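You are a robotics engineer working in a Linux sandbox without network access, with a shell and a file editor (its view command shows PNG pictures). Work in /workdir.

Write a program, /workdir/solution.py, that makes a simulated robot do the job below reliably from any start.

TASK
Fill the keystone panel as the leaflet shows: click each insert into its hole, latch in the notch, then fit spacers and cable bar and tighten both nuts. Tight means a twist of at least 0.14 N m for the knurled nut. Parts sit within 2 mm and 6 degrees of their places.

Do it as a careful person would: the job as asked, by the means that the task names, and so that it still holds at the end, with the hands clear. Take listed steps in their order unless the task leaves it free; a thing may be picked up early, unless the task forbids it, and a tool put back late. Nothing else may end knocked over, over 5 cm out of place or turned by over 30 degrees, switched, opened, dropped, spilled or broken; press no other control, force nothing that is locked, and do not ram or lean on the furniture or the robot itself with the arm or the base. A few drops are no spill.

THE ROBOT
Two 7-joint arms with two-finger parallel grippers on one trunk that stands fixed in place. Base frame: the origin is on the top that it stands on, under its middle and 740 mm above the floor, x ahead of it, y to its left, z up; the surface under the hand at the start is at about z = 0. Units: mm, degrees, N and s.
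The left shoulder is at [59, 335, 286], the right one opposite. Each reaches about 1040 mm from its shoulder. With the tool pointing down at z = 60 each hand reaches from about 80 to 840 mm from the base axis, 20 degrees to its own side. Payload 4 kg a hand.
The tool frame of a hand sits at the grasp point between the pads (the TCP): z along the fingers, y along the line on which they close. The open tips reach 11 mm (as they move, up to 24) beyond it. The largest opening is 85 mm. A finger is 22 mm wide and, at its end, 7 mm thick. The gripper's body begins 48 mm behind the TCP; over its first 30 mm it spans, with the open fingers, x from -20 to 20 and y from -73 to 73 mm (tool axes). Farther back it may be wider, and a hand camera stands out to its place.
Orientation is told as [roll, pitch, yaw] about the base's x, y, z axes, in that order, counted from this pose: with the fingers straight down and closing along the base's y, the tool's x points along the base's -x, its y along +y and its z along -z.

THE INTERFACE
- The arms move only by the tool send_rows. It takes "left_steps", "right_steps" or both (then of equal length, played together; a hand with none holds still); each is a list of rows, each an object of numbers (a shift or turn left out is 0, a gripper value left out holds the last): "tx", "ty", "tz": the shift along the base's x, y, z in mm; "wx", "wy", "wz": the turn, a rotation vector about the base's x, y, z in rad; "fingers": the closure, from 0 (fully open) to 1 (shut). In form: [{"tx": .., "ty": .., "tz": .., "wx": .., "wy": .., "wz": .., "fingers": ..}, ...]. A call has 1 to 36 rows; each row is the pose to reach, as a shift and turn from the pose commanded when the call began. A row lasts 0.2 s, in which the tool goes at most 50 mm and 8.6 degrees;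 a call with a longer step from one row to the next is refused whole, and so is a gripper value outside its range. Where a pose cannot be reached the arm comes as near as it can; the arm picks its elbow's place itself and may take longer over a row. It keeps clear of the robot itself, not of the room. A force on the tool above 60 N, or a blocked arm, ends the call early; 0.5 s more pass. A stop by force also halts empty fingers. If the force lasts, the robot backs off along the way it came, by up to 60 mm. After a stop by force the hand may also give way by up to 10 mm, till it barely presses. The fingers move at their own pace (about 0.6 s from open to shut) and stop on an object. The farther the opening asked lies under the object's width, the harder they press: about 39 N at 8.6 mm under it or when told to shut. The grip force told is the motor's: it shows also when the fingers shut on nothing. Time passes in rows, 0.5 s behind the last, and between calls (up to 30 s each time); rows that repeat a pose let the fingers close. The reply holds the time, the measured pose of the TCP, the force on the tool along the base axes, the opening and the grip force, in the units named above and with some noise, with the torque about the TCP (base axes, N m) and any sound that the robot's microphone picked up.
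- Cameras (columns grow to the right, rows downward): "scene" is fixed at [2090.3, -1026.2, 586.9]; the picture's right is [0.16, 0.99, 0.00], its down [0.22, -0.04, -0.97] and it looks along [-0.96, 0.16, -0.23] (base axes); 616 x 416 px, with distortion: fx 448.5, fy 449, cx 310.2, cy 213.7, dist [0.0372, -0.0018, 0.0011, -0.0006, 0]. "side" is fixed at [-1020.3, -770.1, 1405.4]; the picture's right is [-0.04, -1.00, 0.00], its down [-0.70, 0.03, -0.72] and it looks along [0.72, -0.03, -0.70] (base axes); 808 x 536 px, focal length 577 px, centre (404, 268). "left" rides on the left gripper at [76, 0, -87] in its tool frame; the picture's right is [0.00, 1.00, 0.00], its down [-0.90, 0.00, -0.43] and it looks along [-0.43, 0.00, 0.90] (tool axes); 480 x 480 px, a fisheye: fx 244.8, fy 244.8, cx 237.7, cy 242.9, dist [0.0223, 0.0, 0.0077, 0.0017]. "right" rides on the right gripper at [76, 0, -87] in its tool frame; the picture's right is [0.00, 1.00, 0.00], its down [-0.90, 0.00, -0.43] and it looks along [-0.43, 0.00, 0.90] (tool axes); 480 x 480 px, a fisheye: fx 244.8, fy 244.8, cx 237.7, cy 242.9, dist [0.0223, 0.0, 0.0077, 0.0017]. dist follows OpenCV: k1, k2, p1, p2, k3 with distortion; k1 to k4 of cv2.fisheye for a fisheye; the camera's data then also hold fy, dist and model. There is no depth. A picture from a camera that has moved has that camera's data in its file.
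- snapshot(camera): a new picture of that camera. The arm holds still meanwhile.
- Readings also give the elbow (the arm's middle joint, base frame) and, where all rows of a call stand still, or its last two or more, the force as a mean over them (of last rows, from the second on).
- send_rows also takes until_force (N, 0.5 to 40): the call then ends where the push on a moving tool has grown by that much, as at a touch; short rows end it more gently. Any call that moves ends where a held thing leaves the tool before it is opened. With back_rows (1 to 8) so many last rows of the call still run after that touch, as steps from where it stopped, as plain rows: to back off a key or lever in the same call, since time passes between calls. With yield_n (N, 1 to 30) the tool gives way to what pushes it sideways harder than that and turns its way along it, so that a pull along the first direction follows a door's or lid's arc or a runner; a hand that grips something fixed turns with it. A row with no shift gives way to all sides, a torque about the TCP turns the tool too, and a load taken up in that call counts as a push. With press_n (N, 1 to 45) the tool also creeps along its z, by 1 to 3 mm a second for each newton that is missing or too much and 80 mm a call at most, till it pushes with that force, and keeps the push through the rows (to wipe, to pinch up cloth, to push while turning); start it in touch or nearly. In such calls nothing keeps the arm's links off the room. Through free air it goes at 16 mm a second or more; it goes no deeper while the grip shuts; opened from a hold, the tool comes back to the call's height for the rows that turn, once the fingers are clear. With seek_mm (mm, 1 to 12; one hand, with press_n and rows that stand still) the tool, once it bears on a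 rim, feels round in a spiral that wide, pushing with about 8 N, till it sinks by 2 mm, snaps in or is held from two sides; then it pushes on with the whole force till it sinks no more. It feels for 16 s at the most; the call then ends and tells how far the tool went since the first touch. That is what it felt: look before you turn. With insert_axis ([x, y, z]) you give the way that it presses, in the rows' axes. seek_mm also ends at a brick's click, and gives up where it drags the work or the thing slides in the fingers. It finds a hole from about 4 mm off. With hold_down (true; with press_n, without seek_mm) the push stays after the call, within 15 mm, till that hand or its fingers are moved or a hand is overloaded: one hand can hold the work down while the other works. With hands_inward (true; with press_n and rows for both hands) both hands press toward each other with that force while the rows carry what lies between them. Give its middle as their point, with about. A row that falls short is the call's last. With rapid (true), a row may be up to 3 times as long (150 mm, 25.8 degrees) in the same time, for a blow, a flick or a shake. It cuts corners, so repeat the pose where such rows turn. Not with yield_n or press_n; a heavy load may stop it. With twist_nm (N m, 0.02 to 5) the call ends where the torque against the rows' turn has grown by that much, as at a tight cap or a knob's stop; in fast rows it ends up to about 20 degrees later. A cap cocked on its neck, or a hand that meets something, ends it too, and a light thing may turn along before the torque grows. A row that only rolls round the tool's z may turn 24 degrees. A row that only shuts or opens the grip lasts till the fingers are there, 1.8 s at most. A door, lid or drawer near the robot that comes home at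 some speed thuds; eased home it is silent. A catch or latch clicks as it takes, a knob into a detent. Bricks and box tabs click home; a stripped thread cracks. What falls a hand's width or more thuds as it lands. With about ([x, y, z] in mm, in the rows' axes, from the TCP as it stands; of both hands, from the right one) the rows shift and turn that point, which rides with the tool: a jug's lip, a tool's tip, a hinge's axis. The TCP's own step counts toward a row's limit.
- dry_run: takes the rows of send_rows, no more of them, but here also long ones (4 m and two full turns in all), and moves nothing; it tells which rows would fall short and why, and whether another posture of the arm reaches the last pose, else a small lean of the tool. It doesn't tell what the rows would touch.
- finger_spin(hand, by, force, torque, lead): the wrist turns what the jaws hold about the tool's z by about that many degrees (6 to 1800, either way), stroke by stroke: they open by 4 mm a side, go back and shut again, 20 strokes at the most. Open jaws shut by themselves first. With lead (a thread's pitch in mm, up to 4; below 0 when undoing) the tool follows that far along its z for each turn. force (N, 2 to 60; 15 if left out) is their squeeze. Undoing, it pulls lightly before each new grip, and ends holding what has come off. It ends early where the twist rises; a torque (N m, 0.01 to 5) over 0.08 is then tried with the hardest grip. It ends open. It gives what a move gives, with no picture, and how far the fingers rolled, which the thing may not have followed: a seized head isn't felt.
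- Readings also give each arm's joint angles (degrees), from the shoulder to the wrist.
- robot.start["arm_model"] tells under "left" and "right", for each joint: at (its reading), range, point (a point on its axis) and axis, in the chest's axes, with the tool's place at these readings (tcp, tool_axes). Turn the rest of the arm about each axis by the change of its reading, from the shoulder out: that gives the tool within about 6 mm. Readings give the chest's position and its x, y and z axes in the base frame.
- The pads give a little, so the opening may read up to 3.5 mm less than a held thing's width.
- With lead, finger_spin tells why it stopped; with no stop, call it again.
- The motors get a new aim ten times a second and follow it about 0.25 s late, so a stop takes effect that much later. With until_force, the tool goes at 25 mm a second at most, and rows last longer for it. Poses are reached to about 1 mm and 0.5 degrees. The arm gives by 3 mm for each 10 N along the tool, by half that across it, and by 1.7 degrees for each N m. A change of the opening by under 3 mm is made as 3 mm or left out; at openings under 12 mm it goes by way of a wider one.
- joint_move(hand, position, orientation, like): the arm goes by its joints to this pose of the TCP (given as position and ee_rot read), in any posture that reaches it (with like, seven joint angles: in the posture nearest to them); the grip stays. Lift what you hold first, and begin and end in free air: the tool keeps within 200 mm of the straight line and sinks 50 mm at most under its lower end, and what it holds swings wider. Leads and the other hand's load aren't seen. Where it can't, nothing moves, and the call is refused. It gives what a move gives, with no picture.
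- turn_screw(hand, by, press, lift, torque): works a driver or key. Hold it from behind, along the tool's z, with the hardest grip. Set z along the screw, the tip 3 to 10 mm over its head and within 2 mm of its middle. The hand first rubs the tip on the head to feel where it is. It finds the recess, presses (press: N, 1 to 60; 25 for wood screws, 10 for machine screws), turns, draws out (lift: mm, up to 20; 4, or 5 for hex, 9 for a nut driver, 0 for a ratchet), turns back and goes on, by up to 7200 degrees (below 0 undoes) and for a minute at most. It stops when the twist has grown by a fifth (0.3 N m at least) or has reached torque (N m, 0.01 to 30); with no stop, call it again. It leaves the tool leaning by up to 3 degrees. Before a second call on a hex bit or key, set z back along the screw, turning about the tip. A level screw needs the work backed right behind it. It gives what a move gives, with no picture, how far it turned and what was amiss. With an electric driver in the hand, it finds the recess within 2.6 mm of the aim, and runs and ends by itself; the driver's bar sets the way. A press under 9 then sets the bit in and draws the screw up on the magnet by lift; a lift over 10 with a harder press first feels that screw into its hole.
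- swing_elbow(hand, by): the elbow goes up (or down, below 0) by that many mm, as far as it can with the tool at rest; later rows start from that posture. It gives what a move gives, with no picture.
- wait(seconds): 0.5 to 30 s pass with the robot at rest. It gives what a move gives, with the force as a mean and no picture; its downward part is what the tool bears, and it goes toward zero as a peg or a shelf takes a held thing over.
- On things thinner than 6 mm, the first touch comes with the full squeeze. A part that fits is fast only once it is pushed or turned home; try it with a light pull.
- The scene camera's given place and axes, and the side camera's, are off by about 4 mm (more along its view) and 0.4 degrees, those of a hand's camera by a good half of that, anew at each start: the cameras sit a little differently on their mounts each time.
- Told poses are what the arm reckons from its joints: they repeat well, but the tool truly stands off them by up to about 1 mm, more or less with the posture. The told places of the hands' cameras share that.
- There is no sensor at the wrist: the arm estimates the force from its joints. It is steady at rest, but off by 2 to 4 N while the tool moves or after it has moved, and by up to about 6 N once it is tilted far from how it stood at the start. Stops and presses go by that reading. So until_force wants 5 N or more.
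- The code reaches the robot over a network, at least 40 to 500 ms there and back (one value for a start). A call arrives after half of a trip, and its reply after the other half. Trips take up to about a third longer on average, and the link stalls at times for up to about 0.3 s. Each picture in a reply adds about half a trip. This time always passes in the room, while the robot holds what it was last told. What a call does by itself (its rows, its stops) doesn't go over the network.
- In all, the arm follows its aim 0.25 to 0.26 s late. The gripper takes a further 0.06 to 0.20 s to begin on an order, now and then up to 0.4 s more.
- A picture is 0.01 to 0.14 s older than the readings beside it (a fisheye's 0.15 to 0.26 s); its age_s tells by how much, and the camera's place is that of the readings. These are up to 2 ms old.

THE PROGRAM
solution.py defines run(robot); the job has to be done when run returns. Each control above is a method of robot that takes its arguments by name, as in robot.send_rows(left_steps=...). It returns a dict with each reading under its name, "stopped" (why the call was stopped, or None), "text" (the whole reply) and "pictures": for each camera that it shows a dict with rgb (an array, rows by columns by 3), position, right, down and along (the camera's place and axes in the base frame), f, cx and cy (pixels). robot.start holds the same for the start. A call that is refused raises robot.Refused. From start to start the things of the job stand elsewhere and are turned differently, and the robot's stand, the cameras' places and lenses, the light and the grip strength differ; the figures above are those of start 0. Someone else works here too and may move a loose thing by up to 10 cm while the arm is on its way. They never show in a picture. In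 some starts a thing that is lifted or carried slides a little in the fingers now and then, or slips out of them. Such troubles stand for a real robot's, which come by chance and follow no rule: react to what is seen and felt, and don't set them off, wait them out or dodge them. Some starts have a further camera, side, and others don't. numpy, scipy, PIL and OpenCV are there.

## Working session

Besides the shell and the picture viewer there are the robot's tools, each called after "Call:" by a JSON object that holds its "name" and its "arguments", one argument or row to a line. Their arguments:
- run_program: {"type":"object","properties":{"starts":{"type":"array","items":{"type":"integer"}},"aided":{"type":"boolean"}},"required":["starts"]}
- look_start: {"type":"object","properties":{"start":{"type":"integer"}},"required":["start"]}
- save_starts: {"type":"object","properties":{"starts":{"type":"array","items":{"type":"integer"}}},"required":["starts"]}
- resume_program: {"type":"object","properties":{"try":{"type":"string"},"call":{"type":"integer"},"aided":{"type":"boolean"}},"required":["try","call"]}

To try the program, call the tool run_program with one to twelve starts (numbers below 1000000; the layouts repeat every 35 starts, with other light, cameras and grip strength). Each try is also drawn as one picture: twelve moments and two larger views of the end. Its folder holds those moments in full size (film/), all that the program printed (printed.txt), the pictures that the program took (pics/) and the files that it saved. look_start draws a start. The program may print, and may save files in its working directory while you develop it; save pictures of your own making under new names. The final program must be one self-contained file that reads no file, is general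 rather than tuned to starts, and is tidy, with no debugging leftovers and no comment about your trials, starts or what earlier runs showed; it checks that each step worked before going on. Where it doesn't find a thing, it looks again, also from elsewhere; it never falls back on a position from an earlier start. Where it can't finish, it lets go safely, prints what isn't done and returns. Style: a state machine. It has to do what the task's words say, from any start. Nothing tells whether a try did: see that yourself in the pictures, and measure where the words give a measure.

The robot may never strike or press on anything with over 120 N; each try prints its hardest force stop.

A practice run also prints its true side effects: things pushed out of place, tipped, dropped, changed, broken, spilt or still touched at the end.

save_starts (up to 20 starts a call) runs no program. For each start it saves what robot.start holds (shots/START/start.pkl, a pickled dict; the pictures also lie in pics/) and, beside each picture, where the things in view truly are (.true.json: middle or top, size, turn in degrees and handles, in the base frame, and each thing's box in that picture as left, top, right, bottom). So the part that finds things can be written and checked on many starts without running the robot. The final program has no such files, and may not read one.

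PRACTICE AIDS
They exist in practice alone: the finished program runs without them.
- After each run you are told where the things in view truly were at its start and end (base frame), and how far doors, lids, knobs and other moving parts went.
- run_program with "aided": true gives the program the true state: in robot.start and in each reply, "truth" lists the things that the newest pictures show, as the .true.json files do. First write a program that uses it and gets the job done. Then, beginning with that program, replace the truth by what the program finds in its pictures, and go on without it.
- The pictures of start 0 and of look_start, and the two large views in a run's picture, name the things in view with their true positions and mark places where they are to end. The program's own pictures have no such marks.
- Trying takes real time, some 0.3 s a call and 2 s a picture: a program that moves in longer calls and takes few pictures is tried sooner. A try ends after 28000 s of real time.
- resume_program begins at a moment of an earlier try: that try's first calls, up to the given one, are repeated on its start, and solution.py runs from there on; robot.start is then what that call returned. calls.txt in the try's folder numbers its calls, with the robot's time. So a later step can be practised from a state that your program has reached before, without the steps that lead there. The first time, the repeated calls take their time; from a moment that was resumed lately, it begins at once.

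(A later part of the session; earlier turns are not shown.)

```bash
cd /workdir && cat src/10_fixture.py src/12_shapes.py src/22_fitting.py src/26_parts.py src/28_survey.py
```

```text
# ---------------------------------------------------------------- the work board and what stands round it

BOARD_TOP = 14.0
BOARD_XS, BOARD_YS = (-290, 290), (-38, 162)
PLATE_TOP, FRAME_TOP, STUD_TOP = 16.0, 24.0, 68.0
HOLE_XS = 24.0 * (np.arange(8) - 3.5)
STUD_XS = (-112.0, 112.0)
BAR_REST_TOP = 23.0

MAST = pillar(0, 0, 51, (0, 50)) + [Box((-25, 25), (-25, 25), (50, 92)), Box((-105, 74), (-24, 24), (92, 115)),
                                    Box((-150, 22), (-20, 20), (115, 900))]
PEDESTALS = [box for y in (-330, 330) for box in pillar(60, y, 46, (0, 230))
             + [Box((-5, 60), (y - 35, y + 35), (0, 115)), Box((5, 115), (y - 55, y + 55), (230, 345))]]
ROBOT_BOXES = MAST + PEDESTALS
TABLE = Box((-2000, 2000), (-2000, 2000), (-100, 0))
LEAFLET = Box((-265, 235), (0, 300), (0, 300), Pose(turn(x=-27), (0, 168, 0)))
HOLDER = [Box((-82, 82), (22.8 * side, 29 * side), (0, 22.5)) for side in (-1, 1)] \
    + [Box((127.5 * side, 134 * side), (-16, 16), (0, 22.5)) for side in (-1, 1)] \
    + [Box((65.5 * side, 74.5 * side), (116, 156), (0, BAR_REST_TOP)) for side in (-1, 1)]
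PANEL = [Box((-127, 127), (-22, 22), (0, PLATE_TOP)), Box((-100, 100), (-19, 15.2), (0, FRAME_TOP))] \
    + [Box((x - 2.5, x + 2.5), (-2.5, 2.5), (0, STUD_TOP)) for x in STUD_XS]
PEGS = [Box((x - 3, x + 3), (-13, -7), (0, 29)) for x in (190, 245)]
BOARD = Box(BOARD_XS, BOARD_YS, (0, BOARD_TOP))


def fixed_boxes(panel):
    """Everything that stays where it is, in the base frame."""
    return [TABLE] + ROBOT_BOXES + [box.placed(panel) for box in [BOARD, LEAFLET] + HOLDER + PANEL + PEGS]


def ground_height(panel, points):
    """The height of the panel, the board or the table under the points."""
    x, y, _ = np.moveaxis(panel.inverse(points), -1, 0)
    on_board = (BOARD_XS[0] < x) & (x < BOARD_XS[1]) & (BOARD_YS[0] < y) & (y < BOARD_YS[1])
    return np.where((abs(x) < 100) & (abs(y) < 29), FRAME_TOP, BOARD_TOP * on_board)


def scenery(panel):
    """What may be taken for a part in a picture, as pieces with their paints; None stands for any paint."""
    rim = [Box((x - 0.3, x + 0.3), BOARD_YS, (11, BOARD_TOP)) for x in BOARD_XS] \
        + [Box(BOARD_XS, (y - 0.3, y + 0.3), (11, BOARD_TOP)) for y in BOARD_YS]
    gap = [Box((x - 0.3, x + 0.3), BOARD_YS, (0, 11)) for x in BOARD_XS] \
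        + [Box(BOARD_XS, (y - 0.3, y + 0.3), (0, 11)) for y in BOARD_YS]
    sheet = Box((-265, 235), (0, 1), (0, 300), Pose(turn(x=-27), (0, 172, 0)))
    groups = [(HOLDER, ("orange",)), (PANEL + PEGS, ("black", "pale", "metal")), (rim, ("pale", "metal")),
              (gap, ("black",)), ([sheet], None)]
    return [(np.vstack([box.placed(panel).pieces(45) for box in boxes]), paints) for boxes, paints in groups] \
        + [(np.vstack([box.pieces(80) for box in ROBOT_BOXES]), ("black", "pale", "metal"))]


# ---------------------------------------------------------------- what things look like

# A colour is (lightness, red against green, blue against green): logarithms, counted from the board's.
# A paint is a lightness range, a tint and how far the tint may stray; shade pales a tint toward the board's.
PAINTS = {
    "board": ((-1.0, 0.5), (0.0, 0.0), 0.035), "wood": ((-0.9, 0.7), (0.26, -0.2), 0.055),
    "blue": ((-1.2, 0.1), (-0.33, 0.65), 0.16), "green": ((-1.3, 0.1), (-0.57, -0.66), 0.16),
    "yellow": ((-1.0, 0.3), (0.3, -1.3), 0.16), "orange": ((-1.1, 0.2), (0.82, -0.65), 0.13),
    "red": ((-1.4, 0.0), (1.19, 0.0), 0.16), "purple": ((-1.1, 0.2), (0.61, 0.78), 0.16),
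    "gold": ((-1.0, 0.3), (0.38, -0.75), 0.13), "black": ((-3.0, -0.65), (0.1, 0.05), 0.07),
    "pale": ((-0.5, 0.9), (0.11, 0.0), 0.055), "cream": ((-0.4, 0.9), (0.12, 0.0), 0.055),
    "metal": ((-0.4, 0.9), (0.1, 0.04), 0.05), "mirror": ((-0.8, 0.7), (0.15, -0.05), 0.11),
    "hole": ((-3.0, -0.3), (0.08, 0.0), 0.1), "bore": ((-3.0, -0.7), (0.14, 0.0), 0.12),
}
TELLING = {"mirror": 0.3, "bore": 4.0, "hole": 2.0}


def likeness(colours, paint):
    """How well each colour fits the paint, from 0 to 1."""
    (darkest, lightest), tint, stray = PAINTS[paint]
    tint, light = np.array(tint, np.float32), colours[..., 0]
    depth = np.clip(colours[..., 1:] @ tint / max(tint @ tint, 1e-6), 0.65 if stray > 0.125 else 1.0, 1.3)
    off = ((colours[..., 1] - depth * tint[0]) ** 2 + (colours[..., 2] - depth * tint[1]) ** 2) / stray ** 2
    return np.exp(-0.5 * (off + (np.maximum(np.maximum(darkest - light, light - lightest), 0) / 0.15) ** 2))


class Prism:
    """A convex outline, counterclockwise, drawn out along z."""

    def __init__(self, outline, zs, paint):
        self.outline, self.zs, self.paint = np.array(outline, float), zs, paint
        self.sides = np.roll(self.outline, -1, 0) - self.outline
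        walls = unit(np.c_[self.sides[:, 1], -self.sides[:, 0], np.zeros(len(outline))])
        self.normals = np.vstack([walls, -UP, UP])
        self.offsets = np.r_[dot(walls[:, :2], self.outline), -zs[0], zs[1]]

    def edges(self, spacing):
        """Yields points on the edges: place, direction and the normals of the two faces that meet there."""
        def shares(length):
            count = max(1, round(length / spacing))
            return (np.arange(count) + 0.5) / count
        low, high = self.zs
        for k, (corner, side) in enumerate(zip(self.outline, self.sides)):
            for z, end in ((low, -UP), (high, UP)) if high - low > 0.5 else ((high, UP), (low, -UP))[:1 + (low < 0)]:
                for share in shares(np.linalg.norm(side)):
                    yield np.r_[corner + share * side, z], np.r_[side, 0], self.normals[k], end
            for share in shares(high - low) if high - low > 0.5 else ():
                yield np.r_[corner, low + share * (high - low)], UP, self.normals[:-2][k - 1], self.normals[k]


def block(xs, ys, zs, paint):
    (left, right), (front, back) = sorted(xs), sorted(ys)
    return Prism([(left, front), (right, front), (right, back), (left, back)], zs, paint)


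def disc(radius, zs, paint, x=0.0, sides=20):
    angles = np.arange(sides) * 2 * np.pi / sides
    return Prism(np.c_[x + radius * np.cos(angles), radius * np.sin(angles)], zs, paint)


class Shape:
    """Painted prisms, with points on their edges."""

    def __init__(self, prisms, spacing=1.6):
        self.prisms = prisms
        self.normals = np.vstack([prism.normals for prism in prisms] + [np.zeros(3)])
        self.paints = np.array([prism.paint for prism in prisms for _ in prism.normals] + [""])
        self.palette = set(self.paints_at(Pose())[:-1])
        edges = np.array([edge for prism in prisms for edge in prism.edges(spacing)])
        self.points, self.directions, self.faces = edges[:, 0], unit(edges[:, 1]), edges[:, 2:]

    def paints_at(self, pose):
        """The faces' paints: bare steel looks grey where it faces up, and mirrors the ground elsewhere."""
        steel = np.where(self.normals @ pose.R[2] > 0.45, "metal", "mirror")
        return np.where(self.paints == "steel", steel, self.paints)

    def cast(self, eye, rays):
        """The depth and the face at which each ray first meets the shape; -1 is the face of a miss."""
        depth, face, first = np.full(len(rays), np.inf), np.full(len(rays), -1), 0
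        for prism in self.prisms:
            rates = prism.normals @ rays.T
            rates[rates == 0] = 1e-9
            hits = (prism.offsets - prism.normals @ eye)[:, None] / rates
            entries = np.where(rates < 0, hits, -np.inf)
            entry = entries.max(0)
            nearer = (entry < np.where(rates > 0, hits, np.inf).min(0)) & (entry < depth) & (entry > 0)
            depth[nearer], face[nearer] = entry[nearer], first + entries[:, nearer].argmax(0)
            first += len(prism.normals)
        return depth, face

    def outline(self, pose, eye):
        """The edge points seen from the eye: places, ways across the edge, paints on either side, weights."""
        eye = pose.inverse(eye)
        facing = dot(self.faces, (eye - self.points)[:, None]) > 0
        smooth = dot(self.faces[:, 0], self.faces[:, 1]) > 0.8
        seen = np.where(smooth, facing.sum(1) == 1, facing.any(1))
        points, sights = self.points[seen], self.points[seen] - eye
        across = unit(np.cross(self.directions[seen], sights))
        depths, faces = self.cast(eye, unit(np.vstack([sights - 0.25 * across, sights + 0.25 * across])))
        depths, faces = depths.reshape(2, -1), faces.reshape(2, -1)
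        paints = self.paints_at(pose)[faces]
        crease = dot(*self.normals[faces]) < 0.8
        weights = np.where(paints[0] != paints[1], 1.0, 0.4 * crease)
        weights *= np.where((paints == "mirror").any(0) & (paints == "").any(0), 0.4, 1.0) + (paints == "bore").any(0)
        keep = (np.abs(depths.min(0) - np.linalg.norm(sights, axis=1)) < 2.5) & (weights > 0)
        return pose(points[keep]), across[keep] @ pose.R.T, paints[:, keep], weights[keep]


def insert_shape(paint, height, latch_paint, extras):
    """An insert stands on its nose at the origin, with its latch toward -y."""
    return Shape([block((-7, 7), (-8, 8), (0, 8.5), paint), block((-8.3, 8.3), (-9.8, 9.8), (8.5, height), paint),
                  block((-3.8, 3.8), (-12.3, -9.8), (8.5, 20.5), latch_paint)] + extras)


def jack_shape(paint):
    teeth = [block((4.7 * side, 8.3 * side), (-9.8, 9.8), (29.6, 33.8), paint) for side in (-1, 1)]
    return insert_shape(paint, 29.6, "pale", teeth + [block((-5.5, 5.5), (-3.8, 4.2), (-0.05, 0), "black")])


COAX = insert_shape("pale", 22, "black", [disc(5.6, (22, 25), "gold", sides=6), disc(4.6, (25, 34), "gold", sides=14),
                                          disc(3.4, (34, 34.05), "pale", sides=14)])
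BLANK = insert_shape("black", 22, "pale", [])
SPACER = Shape([disc(7, (0, 40), "cream"), disc(3.1, (-0.05, 0), "hole", sides=12),
                disc(3.1, (40, 40.05), "hole", sides=12)])
NUT = Shape([disc(5, (0, 5), "steel", sides=16), disc(9.3, (5, 15), "steel", sides=28),
             disc(2.5, (-0.05, 0), "bore", sides=12), disc(2.5, (15, 15.05), "bore", sides=12)])
BAR = Shape([block((-122, 122), (-8, 8), (0, 6), "metal")]
            + [disc(3.3, (6, 6.05), "hole", x=x, sides=12) for x in STUD_XS], spacing=4)
FRAME = Shape([block((-127, 127), (-22, 22), (PLATE_TOP - 0.1, PLATE_TOP), "black"),
               block((-100.1, 100.1), (-19, 15.2), (FRAME_TOP - 0.1, FRAME_TOP), "pale")]
              + [block((115.5 * a, 124 * a), (13 * b, 19 * b), (PLATE_TOP, PLATE_TOP + 0.02), "board")
                 for a in (-1, 1) for b in (-1, 1)]
              + [block((x - w, x + w), ys, (FRAME_TOP, FRAME_TOP + 0.02), "hole")
                 for x in HOLE_XS for w, ys in ((7.35, (-8.07, 8.07)), (4, (-10.8, -8.07)))], spacing=4)


@dataclass(frozen=True)
class Kind:
    """A sort of loose part. Its z runs from the end that goes down, and its body is centred on z."""
    name: str
    shape: Shape
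    paint: str
    size: tuple
    body: tuple         # the stretch of z that fingers can hold
    tips: float         # the z of the fingertips while it is fitted
    mouth: float        # the height at which it meets its hole or stud
    is_round: bool = False

    @property
    def middle(self):
        return np.array([0, 0, self.size[2] / 2])

    def box(self, pose, margin=0.0):
        points = self.shape.points
        return Box(*zip(points.min(0) - margin, points.max(0) + margin), pose)

    def core(self):
        """Points that the pads ought to cover."""
        half = (2.5, 2.5) if self.is_round else np.array(self.size[:2]) / 2 - 1
        return grid(np.linspace(-half[0], half[0], 5), np.linspace(-half[1], half[1], 5), np.linspace(*self.body, 9))


INSERT_KINDS = [Kind(f"{paint} jack", jack_shape(paint), paint, (16.6, 20, 34), (9, 31), 22, FRAME_TOP)
                for paint in ("blue", "green", "yellow", "orange", "red", "purple")]
INSERT_KINDS.insert(3, Kind("coax coupler", COAX, "pale", (16.6, 20, 34), (9, 22), 12, FRAME_TOP))
INSERT_KINDS.append(Kind("blanking insert", BLANK, "black", (16.6, 20, 22), (5, 22), 12, FRAME_TOP))
SPACER_KIND = Kind("spacer", SPACER, "pale", (14, 14, 40), (4, 36), 22, STUD_TOP, True)
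BAR_KIND = Kind("cable bar", BAR, "pale", (244, 16, 6), (0, 6), -1.5, STUD_TOP)
NUT_KIND = Kind("nut", NUT, "pale", (20, 20, 15), (5, 15), 4.5, STUD_TOP, True)


# ---------------------------------------------------------------- fitting shapes to pictures

class Evidence:
    """For each edge point of a posed shape: how much the picture looks like that edge, at steps across it."""

    def __init__(self, view, shape, pose, reach, screens, pivot=(0, 0, 0)):
        eye = view.camera.p
        points, across, paints, weights = shape.outline(pose, eye)
        pixels = view.project(points)
        keep = view.shows(pixels)
        if screens is not None:
            keep &= ~screens.hide(eye, points)
        points, across, paints, pixels = points[keep], across[keep], paints[:, keep], pixels[keep]
        self.weights, self.offsets = weights[keep], np.arange(-reach, reach + 0.1, 0.5)

        rates = (view.project(points[:, None] + 0.1 * np.eye(3)) - pixels[:, None]) * 10
        along = np.einsum("nij,ni->nj", rates, np.cross(across, points - eye))
        normals = unit(along[:, ::-1] * [1, -1])
        gradients = dot(rates, normals[:, None])
        sign = np.sign(dot(gradients, across))[:, None]
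        normals, gradients = normals * sign, gradients * sign
        self.by_pose = np.hstack([gradients, np.radians(np.cross(points - pose(pivot), gradients))])
        self.by_mount = -np.hstack([gradients @ view.tool.R,
                                    np.radians(np.cross(points - eye, gradients)) @ view.tool.R])

        lines = pixels[:, None] + normals[:, None] * np.arange(-reach - 2, reach + 2.1, 0.5)[:, None]
        rgb = pick(view.rgb, lines).astype(np.float32)
        before, after = (rgb[:, 1:-7] + rgb[:, 0:-8]) / 2, (rgb[:, 7:-1] + rgb[:, 8:]) / 2
        slope = np.linalg.norm(rgb[:, 5:-3] + rgb[:, 6:-2] - rgb[:, 3:-5] - rgb[:, 2:-6], axis=-1) / 3
        contrast = slope / (rgb[:, 4:-4].mean(-1) + 30)
        crest = slope / (cv2.dilate(slope, np.ones((1, 7))) + 1e-3) if len(slope) else slope
        self.profiles = contrast ** 2 / (contrast ** 2 + 0.07 ** 2) * crest ** 6 * view.shows(lines[:, 4:-4])
        for own, other, colours in zip(paints, paints[::-1], (view.colours(before), view.colours(after))):
            for paint in np.unique(paints[paints != ""]):
                self.profiles[own == paint] *= 0.25 + 0.75 * likeness(colours[own == paint], paint) ** 0.5
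                outside = (own == "") & (other == paint) & (paint != "mirror")
                self.profiles[outside] *= 1 - 0.7 * likeness(colours[outside], paint)

    def support(self):
        """How well each edge point is borne out where it is."""
        return (self.profiles * np.exp(-0.5 * (self.offsets / 0.9) ** 2)).max(1, initial=0)


def settle(evidence, rates, spreads, strayed, blurs):
    """The step that draws the edge points onto the edges, held back by how far each figure is expected to stray."""
    profiles, weights = np.vstack([e.profiles for e in evidence]), np.concatenate([e.weights for e in evidence])
    offsets, step, stiffness = evidence[0].offsets, np.zeros(len(spreads)), np.diag(1 / spreads ** 2)
    for blur in blurs:
        pulls = profiles * np.exp(-0.5 * ((offsets - (rates @ step)[:, None]) / blur) ** 2)
        mass = pulls.sum(1)
        trust = weights * mass / (mass + 0.5) / (1 + blur ** 2)
        aims = pulls @ offsets / (mass + 1e-9)
        step = np.linalg.solve((rates.T * trust) @ rates + stiffness, rates.T @ (trust * aims) - stiffness @ strayed)
    return step


def fit(views, shape, pose, spreads, reaches=(7, 4, 3), screens=None, pivot=(0, 0, 0), axes=np.eye(3),
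        mount_spreads=None):
    """Moves the shape onto its edges in the views; spreads tell how far it may be off along and about the axes.

    With mount_spreads their camera's mount is fitted too.
    """
    spreads = np.r_[spreads, () if mount_spreads is None else mount_spreads]
    strayed, axes = np.zeros(len(spreads)), np.kron(np.eye(2), axes)
    for reach in reaches:
        evidence = [Evidence(view, shape, pose, reach, screens, pivot) for view in views]
        rates = np.vstack([np.hstack([e.by_pose @ axes, e.by_mount]) for e in evidence])[:, :len(spreads)]
        step = settle(evidence, rates, spreads, strayed, np.geomspace(reach / 2, 0.8, 10))
        pose, strayed = pose.nudged(axes @ step[:6], pivot), strayed + step
        for view in views if mount_spreads is not None else ():
            view.mount = view.mount.nudged(step[6:])
    return pose


def edge_support(views, shape, pose, screens=None):
    """The share of the shape's edges that the views bear out, and how many edge points are in sight."""
    evidence = [Evidence(view, shape, pose, 2, screens) for view in views]
    total = sum(e.weights.sum() for e in evidence)
    return sum(e.weights @ e.support() for e in evidence) / max(total, 1), total


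# ---------------------------------------------------------------- telling how a part lies

class Patch:
    """A square of a view round a point, seen straight on, with the gains of a shape's paints."""

    def __init__(self, view, shape, point, size, step):
        self.shape, self.eye, self.point, self.step = shape, view.camera.p, point, step
        sight = unit(point - self.eye)
        right = unit(np.cross(view.camera.R[:, 1], sight))
        self.axes = np.array([np.cross(sight, right), right])
        steps = np.arange(-(size // (2 * step)), size // (2 * step) + 1) * step
        points = point + grid(steps, steps).reshape(len(steps), -1, 2) @ self.axes
        self.rays = unit(points - self.eye)
        self.gains, _ = view.gains(points, shape.palette)

    def paints(self, pose, border=0):
        rays = self.rays[border:len(self.rays) - border, border:len(self.rays) - border]
        faces = self.shape.cast(pose.inverse(self.eye), rays.reshape(-1, 3) @ pose.R)[1]
        return self.shape.paints_at(pose)[faces].reshape(rays.shape[:2])

    def gain(self, pose):
        """The summed gain of the posed shape, and the area that it covers."""
        paints = self.paints(pose)
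        return (sum(gain[paints == paint].sum() for paint, gain in self.gains.items()) * self.step ** 2,
                np.sum(paints != "") * self.step ** 2)

    def shifted_gains(self, pose, shifts, border):
        """The summed gain of the posed shape for each of the shifts."""
        paints = self.paints(pose, border)
        total = sum(cv2.matchTemplate(gain.astype(np.float32), np.float32(paints == paint), cv2.TM_CCORR)
                    for paint, gain in self.gains.items())
        return pick(total, np.clip(border + shifts @ self.axes[::-1].T / self.step, 0, 2 * border)) * self.step ** 2


def attitudes(kind, leaning):
    """The ways that a part can rest on level ground, or lean on something."""
    if kind.is_round:
        tilts = (25, 65, 115, 150) if leaning else (0, 46, 90, 180) if kind is NUT_KIND else (0, 90)
        return [turn(y=tilt, z=yaw) for tilt in tilts for yaw in (range(0, 360, 20) if tilt % 180 else [0])]
    if leaning:
        lies = [(tilt, roll) for tilt in (25, 58, 122, 155) for roll in (0, 90, 180, 270)] \
            + [(90, roll) for roll in range(30, 360, 30) if roll % 90]
    else:
        lies = [(0, 0), (180, 0), (90, 0), (90, 90), (90, 180), (90, 270)]
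    return [turn(y=tilt, z=yaw) @ turn(z=roll) for tilt, roll in lies for yaw in range(0, 360, 20)]


def drop(kind, attitude):
    """How high a part's middle is above its lowest point."""
    return -((kind.shape.points - kind.middle) @ attitude[2]).min()


def about_middle(kind, attitude, middle):
    return Pose(attitude, middle - attitude @ kind.middle)


@dataclass
class Sighting:
    pose: Pose
    score: float
    edges: float
    fill: float
    lead: float = np.inf

    @property
    def merit(self):
        return self.edges + 0.3 * self.fill


def first_guesses(views, kind, spot, panel, leaning, count):
    """The poses near the spot in which the part's colours best match the views."""
    step, border = 1.6, 9
    size = np.linalg.norm(kind.size) + 2 * border * step
    patches = [Patch(view, kind.shape, spot, size, step) for view in views]
    places = spot + grid(np.arange(-12, 12.1, 1.5), np.arange(-12, 12.1, 1.5), [0])
    levels = sorted(set(ground_height(panel, spot + grid((-16, 0, 16), (-16, 0, 16), [0]))))
    if leaning:
        levels = np.unique(np.r_[levels, levels[0] + 4])
    guesses = []
    for attitude in attitudes(kind, leaning):
        middles = np.vstack([places * [1, 1, 0] + UP * (level + drop(kind, attitude)) for level in levels])
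        pose = about_middle(kind, attitude, spot)
        gains = sum(patch.shifted_gains(pose, middles - spot, border) for patch in patches)
        guesses.append((gains.max(), about_middle(kind, attitude, middles[gains.argmax()])))
    chosen = []
    for _, pose in sorted(guesses, key=lambda guess: -guess[0]):
        if len(chosen) < count and all(difference(kind, pose, other) > 28 for other in chosen):
            chosen.append(pose)
    return chosen


def difference(kind, a, b):
    """The angle between two poses of a part, apart from what its symmetry hides."""
    if not kind.is_round:
        return a.angle_to(b)
    angle = angle_between(a.R[:, 2], b.R[:, 2])
    return min(angle, 180 - angle) if kind is SPACER_KIND else angle


def patches_of(views, kind, pose):
    size = np.linalg.norm(kind.size) + 12
    return [Patch(view, kind.shape, pose(kind.middle), size, max(0.8, size / 120)) for view in views]


def judge(views, kind, pose, patches, screens):
    gain, area = np.sum([patch.gain(pose) for patch in patches], axis=0)
    edges, _ = edge_support(views, kind.shape, pose, screens)
    return Sighting(pose, gain / len(views) + 600 * edges, edges, gain / max(area, 1))


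def fit_part(views, kind, pose, spreads, reaches=(7, 4, 3), screens=None, axes=np.eye(3)):
    return fit(views, kind.shape, pose, spreads, reaches, screens, kind.middle, axes)


def refitted(views, kind, pose, spreads, screens):
    pose = fit_part(views, kind, pose, spreads, screens=screens, axes=pose.R)
    return judge(views, kind, pose, patches_of(views, kind, pose), screens)


RESTING, FREE, BAR_ADRIFT = (4, 4, 0.6, 1.5, 1.5, 15), (4, 4, 4, 15, 15, 15), (6, 6, 4, 15, 3, 3)


def identify(views, kind, spot, panel, screens=None, roughly=False):
    """How a part near the spot lies, and by what score that leads the next best reading of the views."""
    sightings = []
    for leaning in (False, True):
        poses = first_guesses(views, kind, spot, panel, leaning, 2 if roughly else 6)
        if not leaning:
            patches = patches_of(views, kind, poses[0])
        for pose in poses:
            pose = fit_part(views, kind, pose, FREE if leaning else RESTING, (4, 3) if roughly else (7, 4, 3), screens)
            sightings.append(judge(views, kind, pose, patches, screens))
            sightings[-1].score += 0 if leaning else 25
        if roughly:
            break
        best = max(sightings, key=lambda sighting: sighting.score)
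        freed = fit_part(views, kind, best.pose, FREE, screens=screens)
        sightings.append(judge(views, kind, freed, patches, screens))
        if freed.angle_to(best.pose) < 7 and best.edges > 0.33 and best.fill > 0.3:
            break
    best = max(sightings, key=lambda sighting: sighting.score)
    rivals = [other.score for other in sightings if difference(kind, best.pose, other.pose) > 25]
    return replace(best, lead=best.score - max(rivals, default=0))


# ---------------------------------------------------------------- finding the parts

def paint_maps(views, panel, places, paints, heights):
    """For each paint: how strongly the views agree that it stands over each of the places."""
    ground, maps = ground_height(panel, places)[..., None] * UP, {}
    for height in heights:
        points = places + ground + height * UP
        sums, weights = {paint: 0.0 for paint in paints}, 0.05
        for view in views:
            offsets = view.camera.p - points
            weight = np.clip(2.2 - np.hypot(offsets[..., 0], offsets[..., 1]) / offsets[..., 2] * 1.5, 0, 1)
            near = weight > 0
            if near.any():
                gains, seen = view.gains(points[near], paints)
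                weight[near] *= seen
                weights = weights + weight
                for paint in paints:
                    spread = np.zeros(weight.shape)
                    spread[near] = gains[paint]
                    sums[paint] = sums[paint] + spread * weight
        for paint in paints:
            blurred = cv2.GaussianBlur((sums[paint] - 0.05) / weights, (0, 0), 1.5)
            maps[paint] = np.maximum(maps.get(paint, -np.inf), blurred)
    return maps


def peaks(strength, places, count):
    """The places of the highest peaks, at least 20 mm apart."""
    strength, found = strength.copy(), []
    while len(found) < count and strength.max() > 0.1:
        found.append(places.reshape(-1, 3)[strength.argmax()])
        strength[np.linalg.norm(places - found[-1], axis=-1) < 20] = -np.inf
    return found


SURVEY_STEP = 2.5


def survey_places(panel):
    xs, ys = np.arange(-480, 481, SURVEY_STEP), np.arange(-250, 200, SURVEY_STEP)
    return panel(grid(xs, ys, [0]).reshape(len(xs), -1, 3))


def views_of(views, spot, count):
    """The views that show the spot best."""
    views = [view for view in views if view.shows(view.project(spot + grid((-12, 12), (-12, 12), [0]))).all()]
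    return sorted(views, key=lambda view: np.linalg.norm((view.camera.p - spot) * [1.5, 1.5, 1]))[:count]


def find_bar(views, panel, screens):
    """The cable bar's pose, or None."""
    places = survey_places(panel)
    strength = np.maximum(paint_maps(views, panel, places, ["pale"], (6, 15))["pale"], -0.3).astype(np.float32)
    steps = np.arange(-50, 51) * SURVEY_STEP
    offsets, matches = grid(steps, steps, [0]).reshape(len(steps), -1, 3), {}
    for yaw in range(-90, 90, 2):
        along, across, _ = np.abs(np.moveaxis(offsets @ turn(z=yaw), -1, 0))
        strip = np.float32((along < 122) & (across < 7))
        match = cv2.filter2D(strength, -1, strip / strip.sum())
        matches[match.max()] = yaw, places.reshape(-1, 3)[match.argmax()]
    yaw, place = matches[max(matches)]
    level = [Pose(panel.R @ turn(z=yaw), place + UP * height) for height in (BAR_REST_TOP, ground_height(panel, place))]
    on_panel = [panel @ about_middle(BAR_KIND, turn(x=roll), [0, y, z]) for y, z, roll in np.vstack([
        grid((-40, -33, -22, 22, 33), [26], (-45, 0, 45, 90)), grid(range(-14, 15, 7), (52, 59, 71), [0])])]
    sightings = []
    for poses, spreads in ((level, (8, 8, 1, 0.5, 0.5, 3)), (level + on_panel, BAR_ADRIFT)):
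        for pose in poses:
            near = views_of(views, pose.p, 5)
            if near:
                pose = fit_part(near, BAR_KIND, pose, spreads, (9, 6, 4, 3), screens, pose.R)
                sightings.append(judge(near, BAR_KIND, pose, patches_of(near, BAR_KIND, pose), screens))
        best = max(sightings, key=lambda sighting: sighting.merit, default=None)
        if best: log('bar', panel.inverse(best.pose(BAR_KIND.middle)).round(), angle_between(best.pose.R[:, 2], UP).round(), round(best.edges, 2), round(best.fill, 2))  # dev
        if best and best.merit > 0.7:
            break
    return best.pose if best and best.merit > 0.42 else None


def find_small_parts(views, panel, kinds, screens, disproved):
    """A pose or None for each of the kinds. Pairs of kind and place that a close look has disproved come last."""
    places = survey_places(panel)
    paints = {kind.paint for kind in kinds}
    maps = paint_maps(views, panel, places, paints - {"pale"}, [12]) \
        | paint_maps(views, panel, places, paints & {"pale"}, (8, 15, 28))
    claims = []
    for kind in set(kinds):
        count = sum(other.paint == kind.paint for other in kinds) + {"pale": 3, "black": 2}.get(kind.paint, 0)
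        for place in peaks(maps[kind.paint], places, count):
            spot = place + UP * (ground_height(panel, place) + 10)
            near = views_of(views, spot, 4)
            if near:
                sighting = identify(near, kind, spot, panel, screens, roughly=True)
                sighting.score -= 1000 * sum(other is kind and np.linalg.norm(sighting.pose(kind.middle) - where) < 15
                                             for other, where in disproved)
                claims.append((kind, sighting))
    poses, taken = [None] * len(kinds), []
    for kind, sighting in sorted(claims, key=lambda claim: -claim[1].score):
        middle = sighting.pose(kind.middle)
        vacant = [k for k, other in enumerate(kinds) if other is kind and poses[k] is None]
        log('claim', kind.name, panel.inverse(middle).round(), round(sighting.score), round(sighting.edges, 2), round(sighting.fill, 2), level=2)  # dev
        if vacant and sighting.fill > 0.1 and all(np.linalg.norm((middle - other)[:2]) > 15 for other in taken):
            poses[vacant[0]] = sighting.pose
            taken.append(middle)
    return poses
```

```bash
cd /workdir && cat src/60_job.py
```

```text
# ---------------------------------------------------------------- the job

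WORKING_GAP, CLICK_FORCES = 36, (18, 28, 37, 45)
NUT_TORQUE, NUT_LEAD = 0.22, 0.8
MOST_MOVES, MOST_SETBACKS, MOST_TROUBLES = 16, 12, 40
ANY_OUTCOME = range(UPSIDE_DOWN + 1)


class State(Enum):
    PREPARE = auto()
    FIND_PANEL = auto()
    SURVEY = auto()
    CHOOSE = auto()
    LOCATE = auto()
    PLAN = auto()
    SHOVE = auto()
    PICK = auto()
    SET_DOWN = auto()
    ALIGN = auto()
    CLICK = auto()
    SLIP_ON = auto()
    TIGHTEN = auto()
    CHECK = auto()
    PRESS = auto()
    RECOVER = auto()
    LEAVE = auto()
    DONE = auto()


@dataclass(eq=False)
class Part:
    kind: Kind
    seat: tuple                     # in the panel frame
    step: int                       # parts of the same step may be fitted in any order
    pose: Pose = None               # None while it is not known
    fitted: bool = False
    outcomes: range = ANY_OUTCOME   # those that would be a gain over its last move
    spent: set = field(default_factory=set)     # the arms that cannot get at it where it is
    moves: int = 0
    presses: int = 0
    setbacks: int = 0


def leaflet_parts():
    """What the leaflet puts where."""
    return [Part(kind, (x, 0, 15), 0) for kind, x in zip(INSERT_KINDS, HOLE_XS)] \
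        + [Part(SPACER_KIND, (x, 0, PLATE_TOP), 1) for x in STUD_XS] + [Part(BAR_KIND, (0, 0, 56), 2)] \
        + [Part(NUT_KIND, (x, 0, 62), 3) for x in STUD_XS]


class Job:
    """The state machine. Each state is the method of its name, and gives the next state."""

    def __init__(self, robot):
        self.robot, self.parts = robot, leaflet_parts()
        self.arms = {side: Arm(robot, side) for side in SHOULDERS}
        self.arm, self.panel, self.surveys, self.surveyed, self.disproved = self.arms["right"], None, 0, False, []
        self.part = self.move = self.goal = None
        self.views, self.idle_push, self.troubles = [], 0.0, 0

    def run(self):
        state = State.PREPARE
        while state is not State.DONE:
            trace(self, state)  # dev
            try:
                state = getattr(self, state.name.lower())()
            except (Trouble, self.robot.Refused) as trouble:
                print(f"{state.name}: {trouble}")
                self.troubles += 1
                state = State.DONE if state is State.LEAVE else State.RECOVER
        missing = [part.kind.name for part in self.parts if not part.fitted]
        print("Not done: " + ", ".join(missing) if missing else "The panel is filled and both nuts are tight.")

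    # ------------------------------------------------------------ what is known

    def seat_of(self, part):
        return self.panel @ Pose(p=part.seat)

    def boxes(self, without=None):
        """Everything that the hand has to keep clear of."""
        if self.panel is None:
            return ROBOT_BOXES + [Box((-2000, 2000), (-2000, 2000), (0, 275))]
        boxes = fixed_boxes(self.panel) + [part.kind.box(part.pose, 0.3 if part.fitted else 2.5)
                                           for part in self.parts if part.pose and part is not without]
        return boxes if self.surveyed else boxes + [Box((-480, 480), (-250, 170), (0, 60), self.panel)]

    @property
    def room(self):
        return Room(self.boxes())

    def screens(self, without=None):
        """What may hide things in a picture."""
        fixed = [box.placed(self.panel) for box in [BOARD, LEAFLET] + HOLDER + PEGS] + ROBOT_BOXES
        return Room(fixed + [part.kind.box(part.pose) for part in self.parts if part.pose and part is not without])

    def balanced(self, view, without=None):
        others = [part for part in self.parts if part.pose and part is not without]
        return view.balanced(self.panel, [(np.vstack([part.kind.box(part.pose, 1).pieces(45) for part in others]),
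                                           set().union(*(part.kind.shape.palette for part in others)))] if others else ())

    def look_at(self, target, distance, without=None, **wishes):
        """A list with one view of the target, or an empty one."""
        self.arm.untwist(self.room)
        view = self.arm.look_at(target, self.room, self.screens(without), distance, **wishes)
        return [self.balanced(view, without)] if view else []

    def calibrate(self):
        """Finds how the camera sits on the hand, from views of the panel with the hand turned several ways."""
        views, first = [], np.sign(self.arm.wound)
        for wound, x, distance in ((100, 50, 175), (100, -50, 115), (30, -50, 175), (0, 50, 115), (-30, 0, 215),
                                   (-100, -50, 175), (-100, 50, 115)):
            views += self.look_at(self.panel([x, 25, 50]), distance, wound=wound * first, slant=15, unlike=views[-1:])
        screens = self.screens()
        panel = fit(views, FRAME, self.panel, (5, 5, 0.1, 0.02, 0.02, 3), (10, 7, 4, 3, 3, 3), screens,
                    mount_spreads=(3, 3, 3, 0.4, 0.4, 0.4)) if len(views) > 3 else None
        if panel is None or edge_support(views, FRAME, panel, screens)[0] < 0.3:
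            raise Trouble(f"the {self.arm.side} camera does not make out the panel")
        log('calibrated', self.arm.side, len(views), panel.p, round(panel.yaw, 2), views[0].mount.p - CAMERA_MOUNT.p, edge_support(views, FRAME, panel, screens))  # dev
        self.arm.mount, self.arm.panel = views[0].mount, Pose(turn(z=panel.yaw), panel.p * [1, 1, 0])

    def work_with(self, side):
        """Makes that arm the working one; the other waits at its own side."""
        if side != self.arm.side:
            self.arm.park(self.room)
            self.arm = self.arms[side]
        if self.arm.panel is None:
            self.calibrate()
        self.panel = self.arm.panel
        for part in self.parts:
            if part.fitted:
                part.pose = self.seat_of(part)

    # ------------------------------------------------------------ finding things

    def prepare(self):
        """Raises both hands over all that stands on the table, and swings the left one out of the way."""
        for arm in self.arms.values():
            if arm.stance[2] < 315:
                arm.lift(320 - arm.stance[2])
            arm.set_gap(WORKING_GAP)
        self.arms["left"].park(self.room)
        self.arm.untwist(self.room)
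        return State.FIND_PANEL

    def find_panel(self):
        for stance in ((440, -200, 320, -90, 0), (520, -330, 320, -130, 0), (400, -60, 320, -90, 0),
                       (440, -560, 320, -180, 0)):
            self.arm.go(np.array(stance, float), self.room)
            view = self.arm.look()
            panel = spot_panel(view)
            panel = fit([view.balanced(panel)], FRAME, panel, (5, 5, 0.1, 0.1, 0.1, 3), (5, 3, 3))
            log('panel', panel.p, round(panel.yaw, 1), edge_support([view], FRAME, panel))  # dev
            if edge_support([view], FRAME, panel)[0] > 0.38:
                self.panel = panel
                return State.SURVEY
        raise Trouble("the panel was not found")

    def survey(self):
        """Looks the board and its surroundings over for all the parts that are still loose."""
        loose, views, self.surveyed = [part for part in self.parts if not part.fitted], [], False
        small = [part for part in loose if part.kind is not BAR_KIND]
        self.work_with("right")
        shift = np.array([35 * ((self.surveys + 1) % 3 - 1), 0, 0])
        self.surveys += 1
        for xs, ys, slant in ((range(-280, 281, 140), (-40, 100), 0), (range(-360, 361, 180), (-140, 60), 20)):
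            for part in loose:
                part.pose, part.spent = None, set()
            stops = [(x, ys[0], 26) for x in xs] + [(x, ys[1], 26) for x in xs[::-1]]
            for stop in self.panel(stops + shift):
                views += self.look_at(stop, 220, slant=slant)
            if len(views) < 3:
                raise Trouble("the arm finds no places to look from")
            for part in set(loose) - set(small):
                part.pose = find_bar([self.balanced(view) for view in views], self.panel, self.screens())
            poses = find_small_parts([self.balanced(view) for view in views], self.panel, [part.kind for part in small],
                                     self.screens(), self.disproved)
            for part, pose in zip(small, poses):
                part.pose = pose
            if all(part.pose for part in loose):
                break
        for first, second in zip(small, small[1:]):
            if first.kind is second.kind and second.pose and (first.pose.p - second.pose.p) @ self.panel.R[:, 0] > 0:
                first.pose, second.pose = second.pose, first.pose
        log('survey', len(views), [(part.kind.name[:3], part.pose and tuple(self.panel.inverse(part.pose(part.kind.middle)).round().astype(int).tolist())) for part in loose])  # dev
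        self.surveyed = True
        return State.CHOOSE

    def choose(self):
        """Takes on the next part of the present step.

        Parts close to the panel go first, while there is still room, and one that has given trouble waits.
        """
        pending = [part for part in self.parts if not part.fitted]
        pending = [part for part in pending if part.step == pending[0].step
                   and part.moves < MOST_MOVES and part.setbacks < MOST_SETBACKS]
        if not pending:
            return State.LEAVE
        if not any(part.pose for part in pending):
            for part in pending:
                part.setbacks += 2
            return State.SURVEY
        self.part = min((part for part in pending if part.pose), key=lambda part: (
            part.setbacks // 3, np.any(np.abs(self.panel.inverse(part.pose.p)[:2]) > (110, 65))))
        return State.LOCATE

    def locate(self):
        """Tells from close views how the part lies."""
        part, kind, screens = self.part, self.part.kind, self.screens(self.part)
        self.work_with(self.arm.side)
        spot, self.views, sighting = part.pose(kind.middle), [], None
        for count, along in enumerate((-70, 70, 0, -70, 70), 1):
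            target = part.pose(kind.middle + [along * (kind is BAR_KIND), 0, 0])
            self.views += self.look_at(target, 125, part, slant=30, unlike=self.views)
            if len(self.views) < count:
                break
            if count >= 3:
                sighting = identify(self.views, kind, spot, self.panel, screens) if kind is not BAR_KIND \
                    else refitted(self.views, kind, part.pose, BAR_ADRIFT, screens)
                log('sighting', sighting_text(self, sighting))  # dev
                if sighting.fill < -0.1 or sighting.lead > 45 and sighting.edges > 0.36:
                    break
        if sighting is None:
            part.spent.add(self.arm.side)
            return State.PLAN
        if sighting.merit < 0.42 or sighting.edges < 0.25:
            self.disproved.append((kind, spot))
            raise Trouble(f"the {kind.name} is not where it was last seen")
        part.pose = sighting.pose
        return State.PLAN

    def planner(self, thorough=False):
        arm_costs = {"right": 0.0, "left": 8.0} if self.arm.side == "right" else {"right": 2.0, "left": 1.5}
        return Planner(self.part.kind, self.seat_of(self.part), self.panel, self.boxes(self.part), arm_costs, thorough)

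    def options(self, part):
        """Yields the moves that the arms might make with the part, the best first."""
        gains = set(part.outcomes)
        for outcomes, thorough in ((gains, False), (set(ANY_OUTCOME) - gains, False), (set(ANY_OUTCOME), True)):
            yield from self.planner(thorough).moves(part.pose, outcomes, set(SHOULDERS) - part.spent)

    def plan(self):
        """Settles on the best move that an arm can really make, and goes above the part."""
        part, arm, room = self.part, self.arm, self.room
        arm.untwist(room)
        for count, move in enumerate(itertools.islice(self.options(part), 30)):
            if move.side != arm.side and count == 0:
                log('change to', move.side, move_text(move))  # dev
                part.moves += 1
                self.work_with(move.side)
                return State.LOCATE
            if move.side == arm.side:
                way = arm.way_to(move.above_pick, room, [move.pick, move.above_pick, move.way, move.place], move.opening)
                if way is not None:
                    log('move', move_text(move))  # dev
                    self.move = move
                    part.moves += 1
                    arm.set_gap(move.opening)
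                    arm.follow(way, room)
                    return State.PICK
        if arm.side not in part.spent:
            part.spent.add(arm.side)
            return State.PLAN
        return State.SHOVE

    # ------------------------------------------------------------ handling a part

    def shove(self):
        """Pushes a part that the jaws cannot get round into the open."""
        part = self.part
        part.setbacks, part.spent = part.setbacks + 1, set()
        for side, gap, start, end in itertools.islice(self.planner().shoves(part.pose), 12):
            self.work_with(side)
            arm, above = self.arm, raised(start, 40)
            way = arm.way_to(above, self.room, [start, end], gap)
            if way is not None:
                log('shove', side, gap, self.panel.inverse(start[:3]).round(), start[3:], (end - start).round())  # dev
                arm.set_gap(gap)
                arm.follow(way, self.room)
                end = raised(end, arm.lower(raised(start, -3), 6) - 2.3)
                log('lowered', wrap(arm.stance - start).round(1))  # dev
                arm.slide(end, 3.0, until_force=14)
                log('shoved', wrap(arm.stance - start).round(1), arm.reply['stopped'])  # dev
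                arm.lift(40)
                arm.set_gap(WORKING_GAP)
                return State.SURVEY
        print(f"There is no way to take the {part.kind.name} for now.")
        part.setbacks += 2
        return State.CHOOSE

    def pick(self):
        """Looks once more, takes the part and lifts it."""
        arm, part, kind, move = self.arm, self.part, self.part.kind, self.move
        view, screens = self.balanced(arm.look(), part), self.screens(part)
        sighting = judge([view], kind, part.pose, patches_of([view], kind, part.pose), screens)
        if sighting.fill < -0.2 and sighting.edges < 0.2 and part.setbacks < 3:
            log('last look', round(sighting.fill, 2), round(sighting.edges, 2))  # dev
            raise Trouble(f"the {kind.name} has moved")
        pose = fit_part([view, view] + self.views, kind, part.pose, (1, 1, 0.5, 1, 1, 2), (3, 3), screens)
        move.pick[:3] += pose(kind.middle) - part.pose(kind.middle)
        log('last look', pose(kind.middle) - part.pose(kind.middle), round(sighting.fill, 2), round(sighting.edges, 2))  # dev
        if arm.lower(move.pick) > 2:
            raise Trouble(f"the fingers met something at the {kind.name}")
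        arm.set_gap(max(move.width - 9, 0))
        if arm.gap > move.width - 7.5:
            arm.set_gap(0)
        log('grip', arm.gap, round(move.width, 1), (arm.stance - move.pick)[:3])  # dev
        if arm.gap < 6 or abs(arm.gap - move.width) > (3.5 if move.outcome == FITTED else 7.5):
            raise Trouble(f"the fingers did not close on the {kind.name} as planned")
        move.width = arm.gap
        move.held = Pose(p=arm.tool.inverse(move.pick[:3]) * [1, 0, 1]) @ move.held
        if move.outcome == FITTED:
            move.held = self.in_hand(self.balanced(arm.look(), part), (1, 0.7, 0.1, 0.3, 0.7, 0.7))
        part.pose, part.spent, arm.load = None, set(), [kind.box(move.held)]
        arm.lift(move.above_pick[2] - arm.stance[2])
        return State.ALIGN if move.outcome == FITTED else State.SET_DOWN

    def in_hand(self, view, spreads):
        """Where the view shows the part in the hand."""
        pose = fit_part([view], self.part.kind, view.tool @ self.move.held, spreads, (5, 3, 3), self.screens(self.part),
                        view.tool.R)
        log('in hand', held_text(self, view, pose))  # dev
        return view.tool.inverse @ pose

    def holds(self):
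        return bool(self.arm.load) and self.arm.gap > 0.5 * self.move.width

    def carry(self, goal):
        self.arm.go(goal, self.room)
        if not self.holds():
            raise Trouble(f"the {self.part.kind.name} slipped out of the fingers")

    def release(self, height):
        """Lets go of the part and rises from it."""
        arm = self.arm
        arm.ease(self.idle_push)
        self.part.pose, arm.load = arm.tool @ self.move.held, []
        arm.set_gap(self.move.opening)
        arm.lift(height)

    def set_down(self):
        """Stands or lays the part down, to take it anew from there."""
        part, move = self.part, self.move
        self.carry(move.above_place)
        self.idle_push = self.arm.push
        left = self.arm.lower(raised(move.place, -0.5), 7)
        log('set down', round(left, 1), round(self.arm.push - self.idle_push, 1))  # dev
        self.surveyed &= bool(left < 9)
        if left > (40 if move.undone else 9):
            raise Trouble(f"something is in the way of the {part.kind.name}")
        self.release(move.above_place[2] - self.arm.stance[2] + 10)
        part.outcomes = ANY_OUTCOME if move.undone else range(move.outcome)
        return State.LOCATE if self.surveyed else State.SURVEY

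    def aim(self, panel):
        """The stance that puts the part, as it is held, into its seat."""
        move, seat = self.move, panel @ Pose(p=self.part.seat)
        stance = move.place if self.part.kind.is_round else stance_of(seat @ move.held.inverse)
        if abs(wrap(stance[3] - move.place[3])) > 90:
            stance = stance_of(seat @ Pose(turn(z=180)) @ move.held.inverse)
        return stances_with(move.held.p, seat.p, *stance[3:])

    def align(self):
        """Brings the part just above its hole or stud, by a picture that shows both."""
        arm, part, kind, move = self.arm, self.part, self.part.kind, self.move
        depth = kind.mouth - part.seat[2]
        self.carry(move.above_place)
        if arm.lower(raised(self.aim(self.panel), depth + 8)) > 3:
            self.surveyed = False
            raise Trouble(f"something is in the way of the {kind.name}")
        view = self.balanced(arm.look())
        held = self.in_hand(view, (1.5, 0.3, 1.5, 0.3, 5, 0.5))
        if np.linalg.norm(held.p - move.held.p) > 1.2 or held.angle_to(move.held) > 3:
            raise Trouble(f"the {kind.name} slid in the fingers")
        screens = Room([other.kind.box(other.pose) for other in self.parts if other.pose] + [kind.box(view.tool @ held)])
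        panel = fit([view], FRAME, self.panel, (1.5, 1.5, 0.1, 0.02, 0.02, 0.5), (4, 3, 3), screens, part.seat)
        log('panel', panel(part.seat) - self.panel(part.seat), round(wrap(panel.yaw - self.panel.yaw), 2), np.array(edge_support([view], FRAME, panel, screens)))  # dev
        self.goal, self.idle_push = self.aim(panel), arm.push
        for height in (4, 2):
            arm.slide(raised(self.goal, depth + height), 1.5)
        log('aimed', wrap(arm.stance - self.goal - [0, 0, depth, 0, 0]))  # dev
        return {NUT_KIND: State.TIGHTEN, SPACER_KIND: State.SLIP_ON, BAR_KIND: State.SLIP_ON}.get(kind, State.CLICK)

    def height(self):
        """How far the held part is above its seat."""
        return self.arm.stance[2] - self.goal[2]

    def enter(self):
        """Feeds the part into its hole or onto its stud, feeling round for it where it bears on the rim."""
        arm, depth = self.arm, self.part.kind.mouth - self.part.seat[2]
        for _ in range(2):
            if self.height() > depth - 2 and arm.push - self.idle_push < 5:
                arm.slide(raised(self.goal, depth - 6), 1.0, until_force=9)
                log('entered', round(depth - self.height(), 1), round(arm.push - self.idle_push, 1), (arm.stance - self.goal)[:2])  # dev
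        if self.height() > depth - 2:
            arm.send([{}] * 3, press_n=10, seek_mm=3, insert_axis=[0, 0, -1])
            log('sought', round(depth - self.height(), 1), (arm.stance - self.goal)[:2], arm.reply['stopped'])  # dev
            self.goal[:2] = arm.stance[:2]
        if self.height() > depth - 2 or not self.holds():
            raise Trouble(f"the {self.part.kind.name} does not go in")

    def click(self):
        """Pushes an insert home."""
        arm = self.arm
        arm.sounds = ""
        self.enter()
        for force in CLICK_FORCES:
            if "snap" not in arm.sounds:
                arm.send([{}] * 4, press_n=force, insert_axis=[0, 0, -1])
                log('pushed', round(self.height(), 1), round(arm.push - self.idle_push, 1), arm.sounds)  # dev
        if "snap" not in arm.sounds and self.height() > 0.5:
            raise Trouble(f"the {self.part.kind.name} does not click in")
        self.release(35)
        return State.CHECK

    def slip_on(self):
        """Lets a spacer or the bar down the studs."""
        self.enter()
        if self.arm.lower(raised(self.goal, -1), 12) > 3.5:
            raise Trouble(f"the {self.part.kind.name} does not go down")
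        log('down', round(self.height(), 1), round(self.arm.push - self.idle_push, 1))  # dev
        self.release(45)
        return State.CHECK

    def tighten(self):
        """Sets a nut on its stud and spins it down until it is tight."""
        arm = self.arm
        arm.slide(raised(self.goal, 3.5), 0.7, until_force=6)
        log('nut on', round(self.height(), 1), round(arm.push - self.idle_push, 1), (arm.stance - self.goal)[:2])  # dev
        if not self.holds():
            raise Trouble("the nut slipped out of the fingers")
        arm.ease(self.idle_push)
        self.part.pose, arm.load, arm.sounds = self.seat_of(self.part), [], ""
        for height in (3, 1, 1, 1, 1):
            stop = arm.note(self.robot.finger_spin(hand=arm.side, by=1800, force=15, torque=NUT_TORQUE, lead=NUT_LEAD))
            log('spin', round(self.height(), 1), arm.reply.get('fingers rolled'), arm.gap, stop, arm.sounds, arm.reading('torque'))  # dev
            if stop or arm.gap < self.move.width:
                break
            arm.lift(height - self.height())
        arm.lift(35)
        if "torque" not in str(stop):
            raise Trouble("the nut did not come tight")
        return State.CHECK

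    def check(self):
        """Looks whether the part sits in its seat."""
        part, kind, seat, screens = self.part, self.part.kind, self.seat_of(self.part), self.screens(self.part)
        part.pose, views, sighting = seat, [], None
        spreads = (1.5, 1.5, 2, 5, 5, 3) if kind in INSERT_KINDS else (1, 1, 2, 1, 1, 1)
        for along in (-80, 80, -80, 80):
            views += self.look_at(seat(1.8 * kind.middle + [along * (kind is BAR_KIND), 0, 0]), 120, part, slant=25,
                                  unlike=views)
            if len(views) > 1:
                sighting = refitted(views, kind, seat, spreads, screens)
                off = np.linalg.norm(sighting.pose(kind.middle) - seat(kind.middle))
                log('check', sighting_text(self, sighting), round(off, 1), round(difference(kind, sighting.pose, seat), 1))  # dev
                if sighting.edges > 0.3 and off < 2 and difference(kind, sighting.pose, seat) < 4.5:
                    part.fitted = True
                    return State.CHOOSE
        if sighting and sighting.edges < 0.25:
            part.pose = None
            raise Trouble(f"the {kind.name} is not in its seat")
        if not kind.is_round and part.presses < 2:
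            return State.PRESS
        print(f"The {kind.name} may sit askew.")
        part.fitted = True
        return State.CHOOSE

    def press(self):
        """Presses a part that stands proud or askew down with the shut fingertips."""
        arm, part = self.arm, self.part
        part.presses += 1
        stance = stances_with(TIP_POINT, self.seat_of(part)(2 * part.kind.middle), *self.goal[3:])
        arm.go(raised(stance, 30), self.room)
        arm.set_gap(0)
        self.idle_push = arm.push
        arm.lower(raised(stance, 3))
        arm.slide(raised(stance, -12), 1.0, until_force=25)
        log('pressed', round(arm.stance[2] - stance[2], 1), round(arm.push - self.idle_push, 1), arm.sounds)  # dev
        arm.ease(self.idle_push)
        arm.lift(35)
        arm.set_gap(self.move.opening)
        return State.CHECK

    # ------------------------------------------------------------ when something went wrong, and at the end

    def recover(self):
        """Puts a held part back where it came from, or backs away with an empty hand and looks round anew."""
        arm, part, move = self.arm, self.part, self.move
        if self.troubles > (MOST_TROUBLES if self.panel else 2):
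            return State.LEAVE
        arm.note(self.robot.wait(seconds=0.5))
        if self.panel is None:
            return State.PREPARE
        if part and not part.fitted:
            part.setbacks += 1
        if self.holds():
            arm.ease(self.idle_push)
            arm.lift(max(move.above_place[2] - arm.stance[2], 10))
            if arm.twisted or move.undone:
                arm.straighten(self.room)
            move.place, move.above_place, move.undone = move.pick, move.above_pick, True
            return State.SET_DOWN
        arm.load = []
        if arm.gap < 30:
            arm.set_gap(max(arm.gap + 8, 20))
        if arm.stance[2] < 85:
            arm.lift(95 - arm.stance[2])
        return State.SURVEY

    def leave(self):
        """Lets go safely and takes the hand away from the work."""
        arm = self.arm
        if self.holds():
            self.idle_push = arm.push
            arm.lower(raised(arm.stance, -arm.tool(TIP_POINT)[2]), 7)
            self.release(40)
        if arm.stance[2] < 160:
            arm.lift(170 - arm.stance[2])
        return State.DONE


def run(robot):
    Job(robot).run()
```

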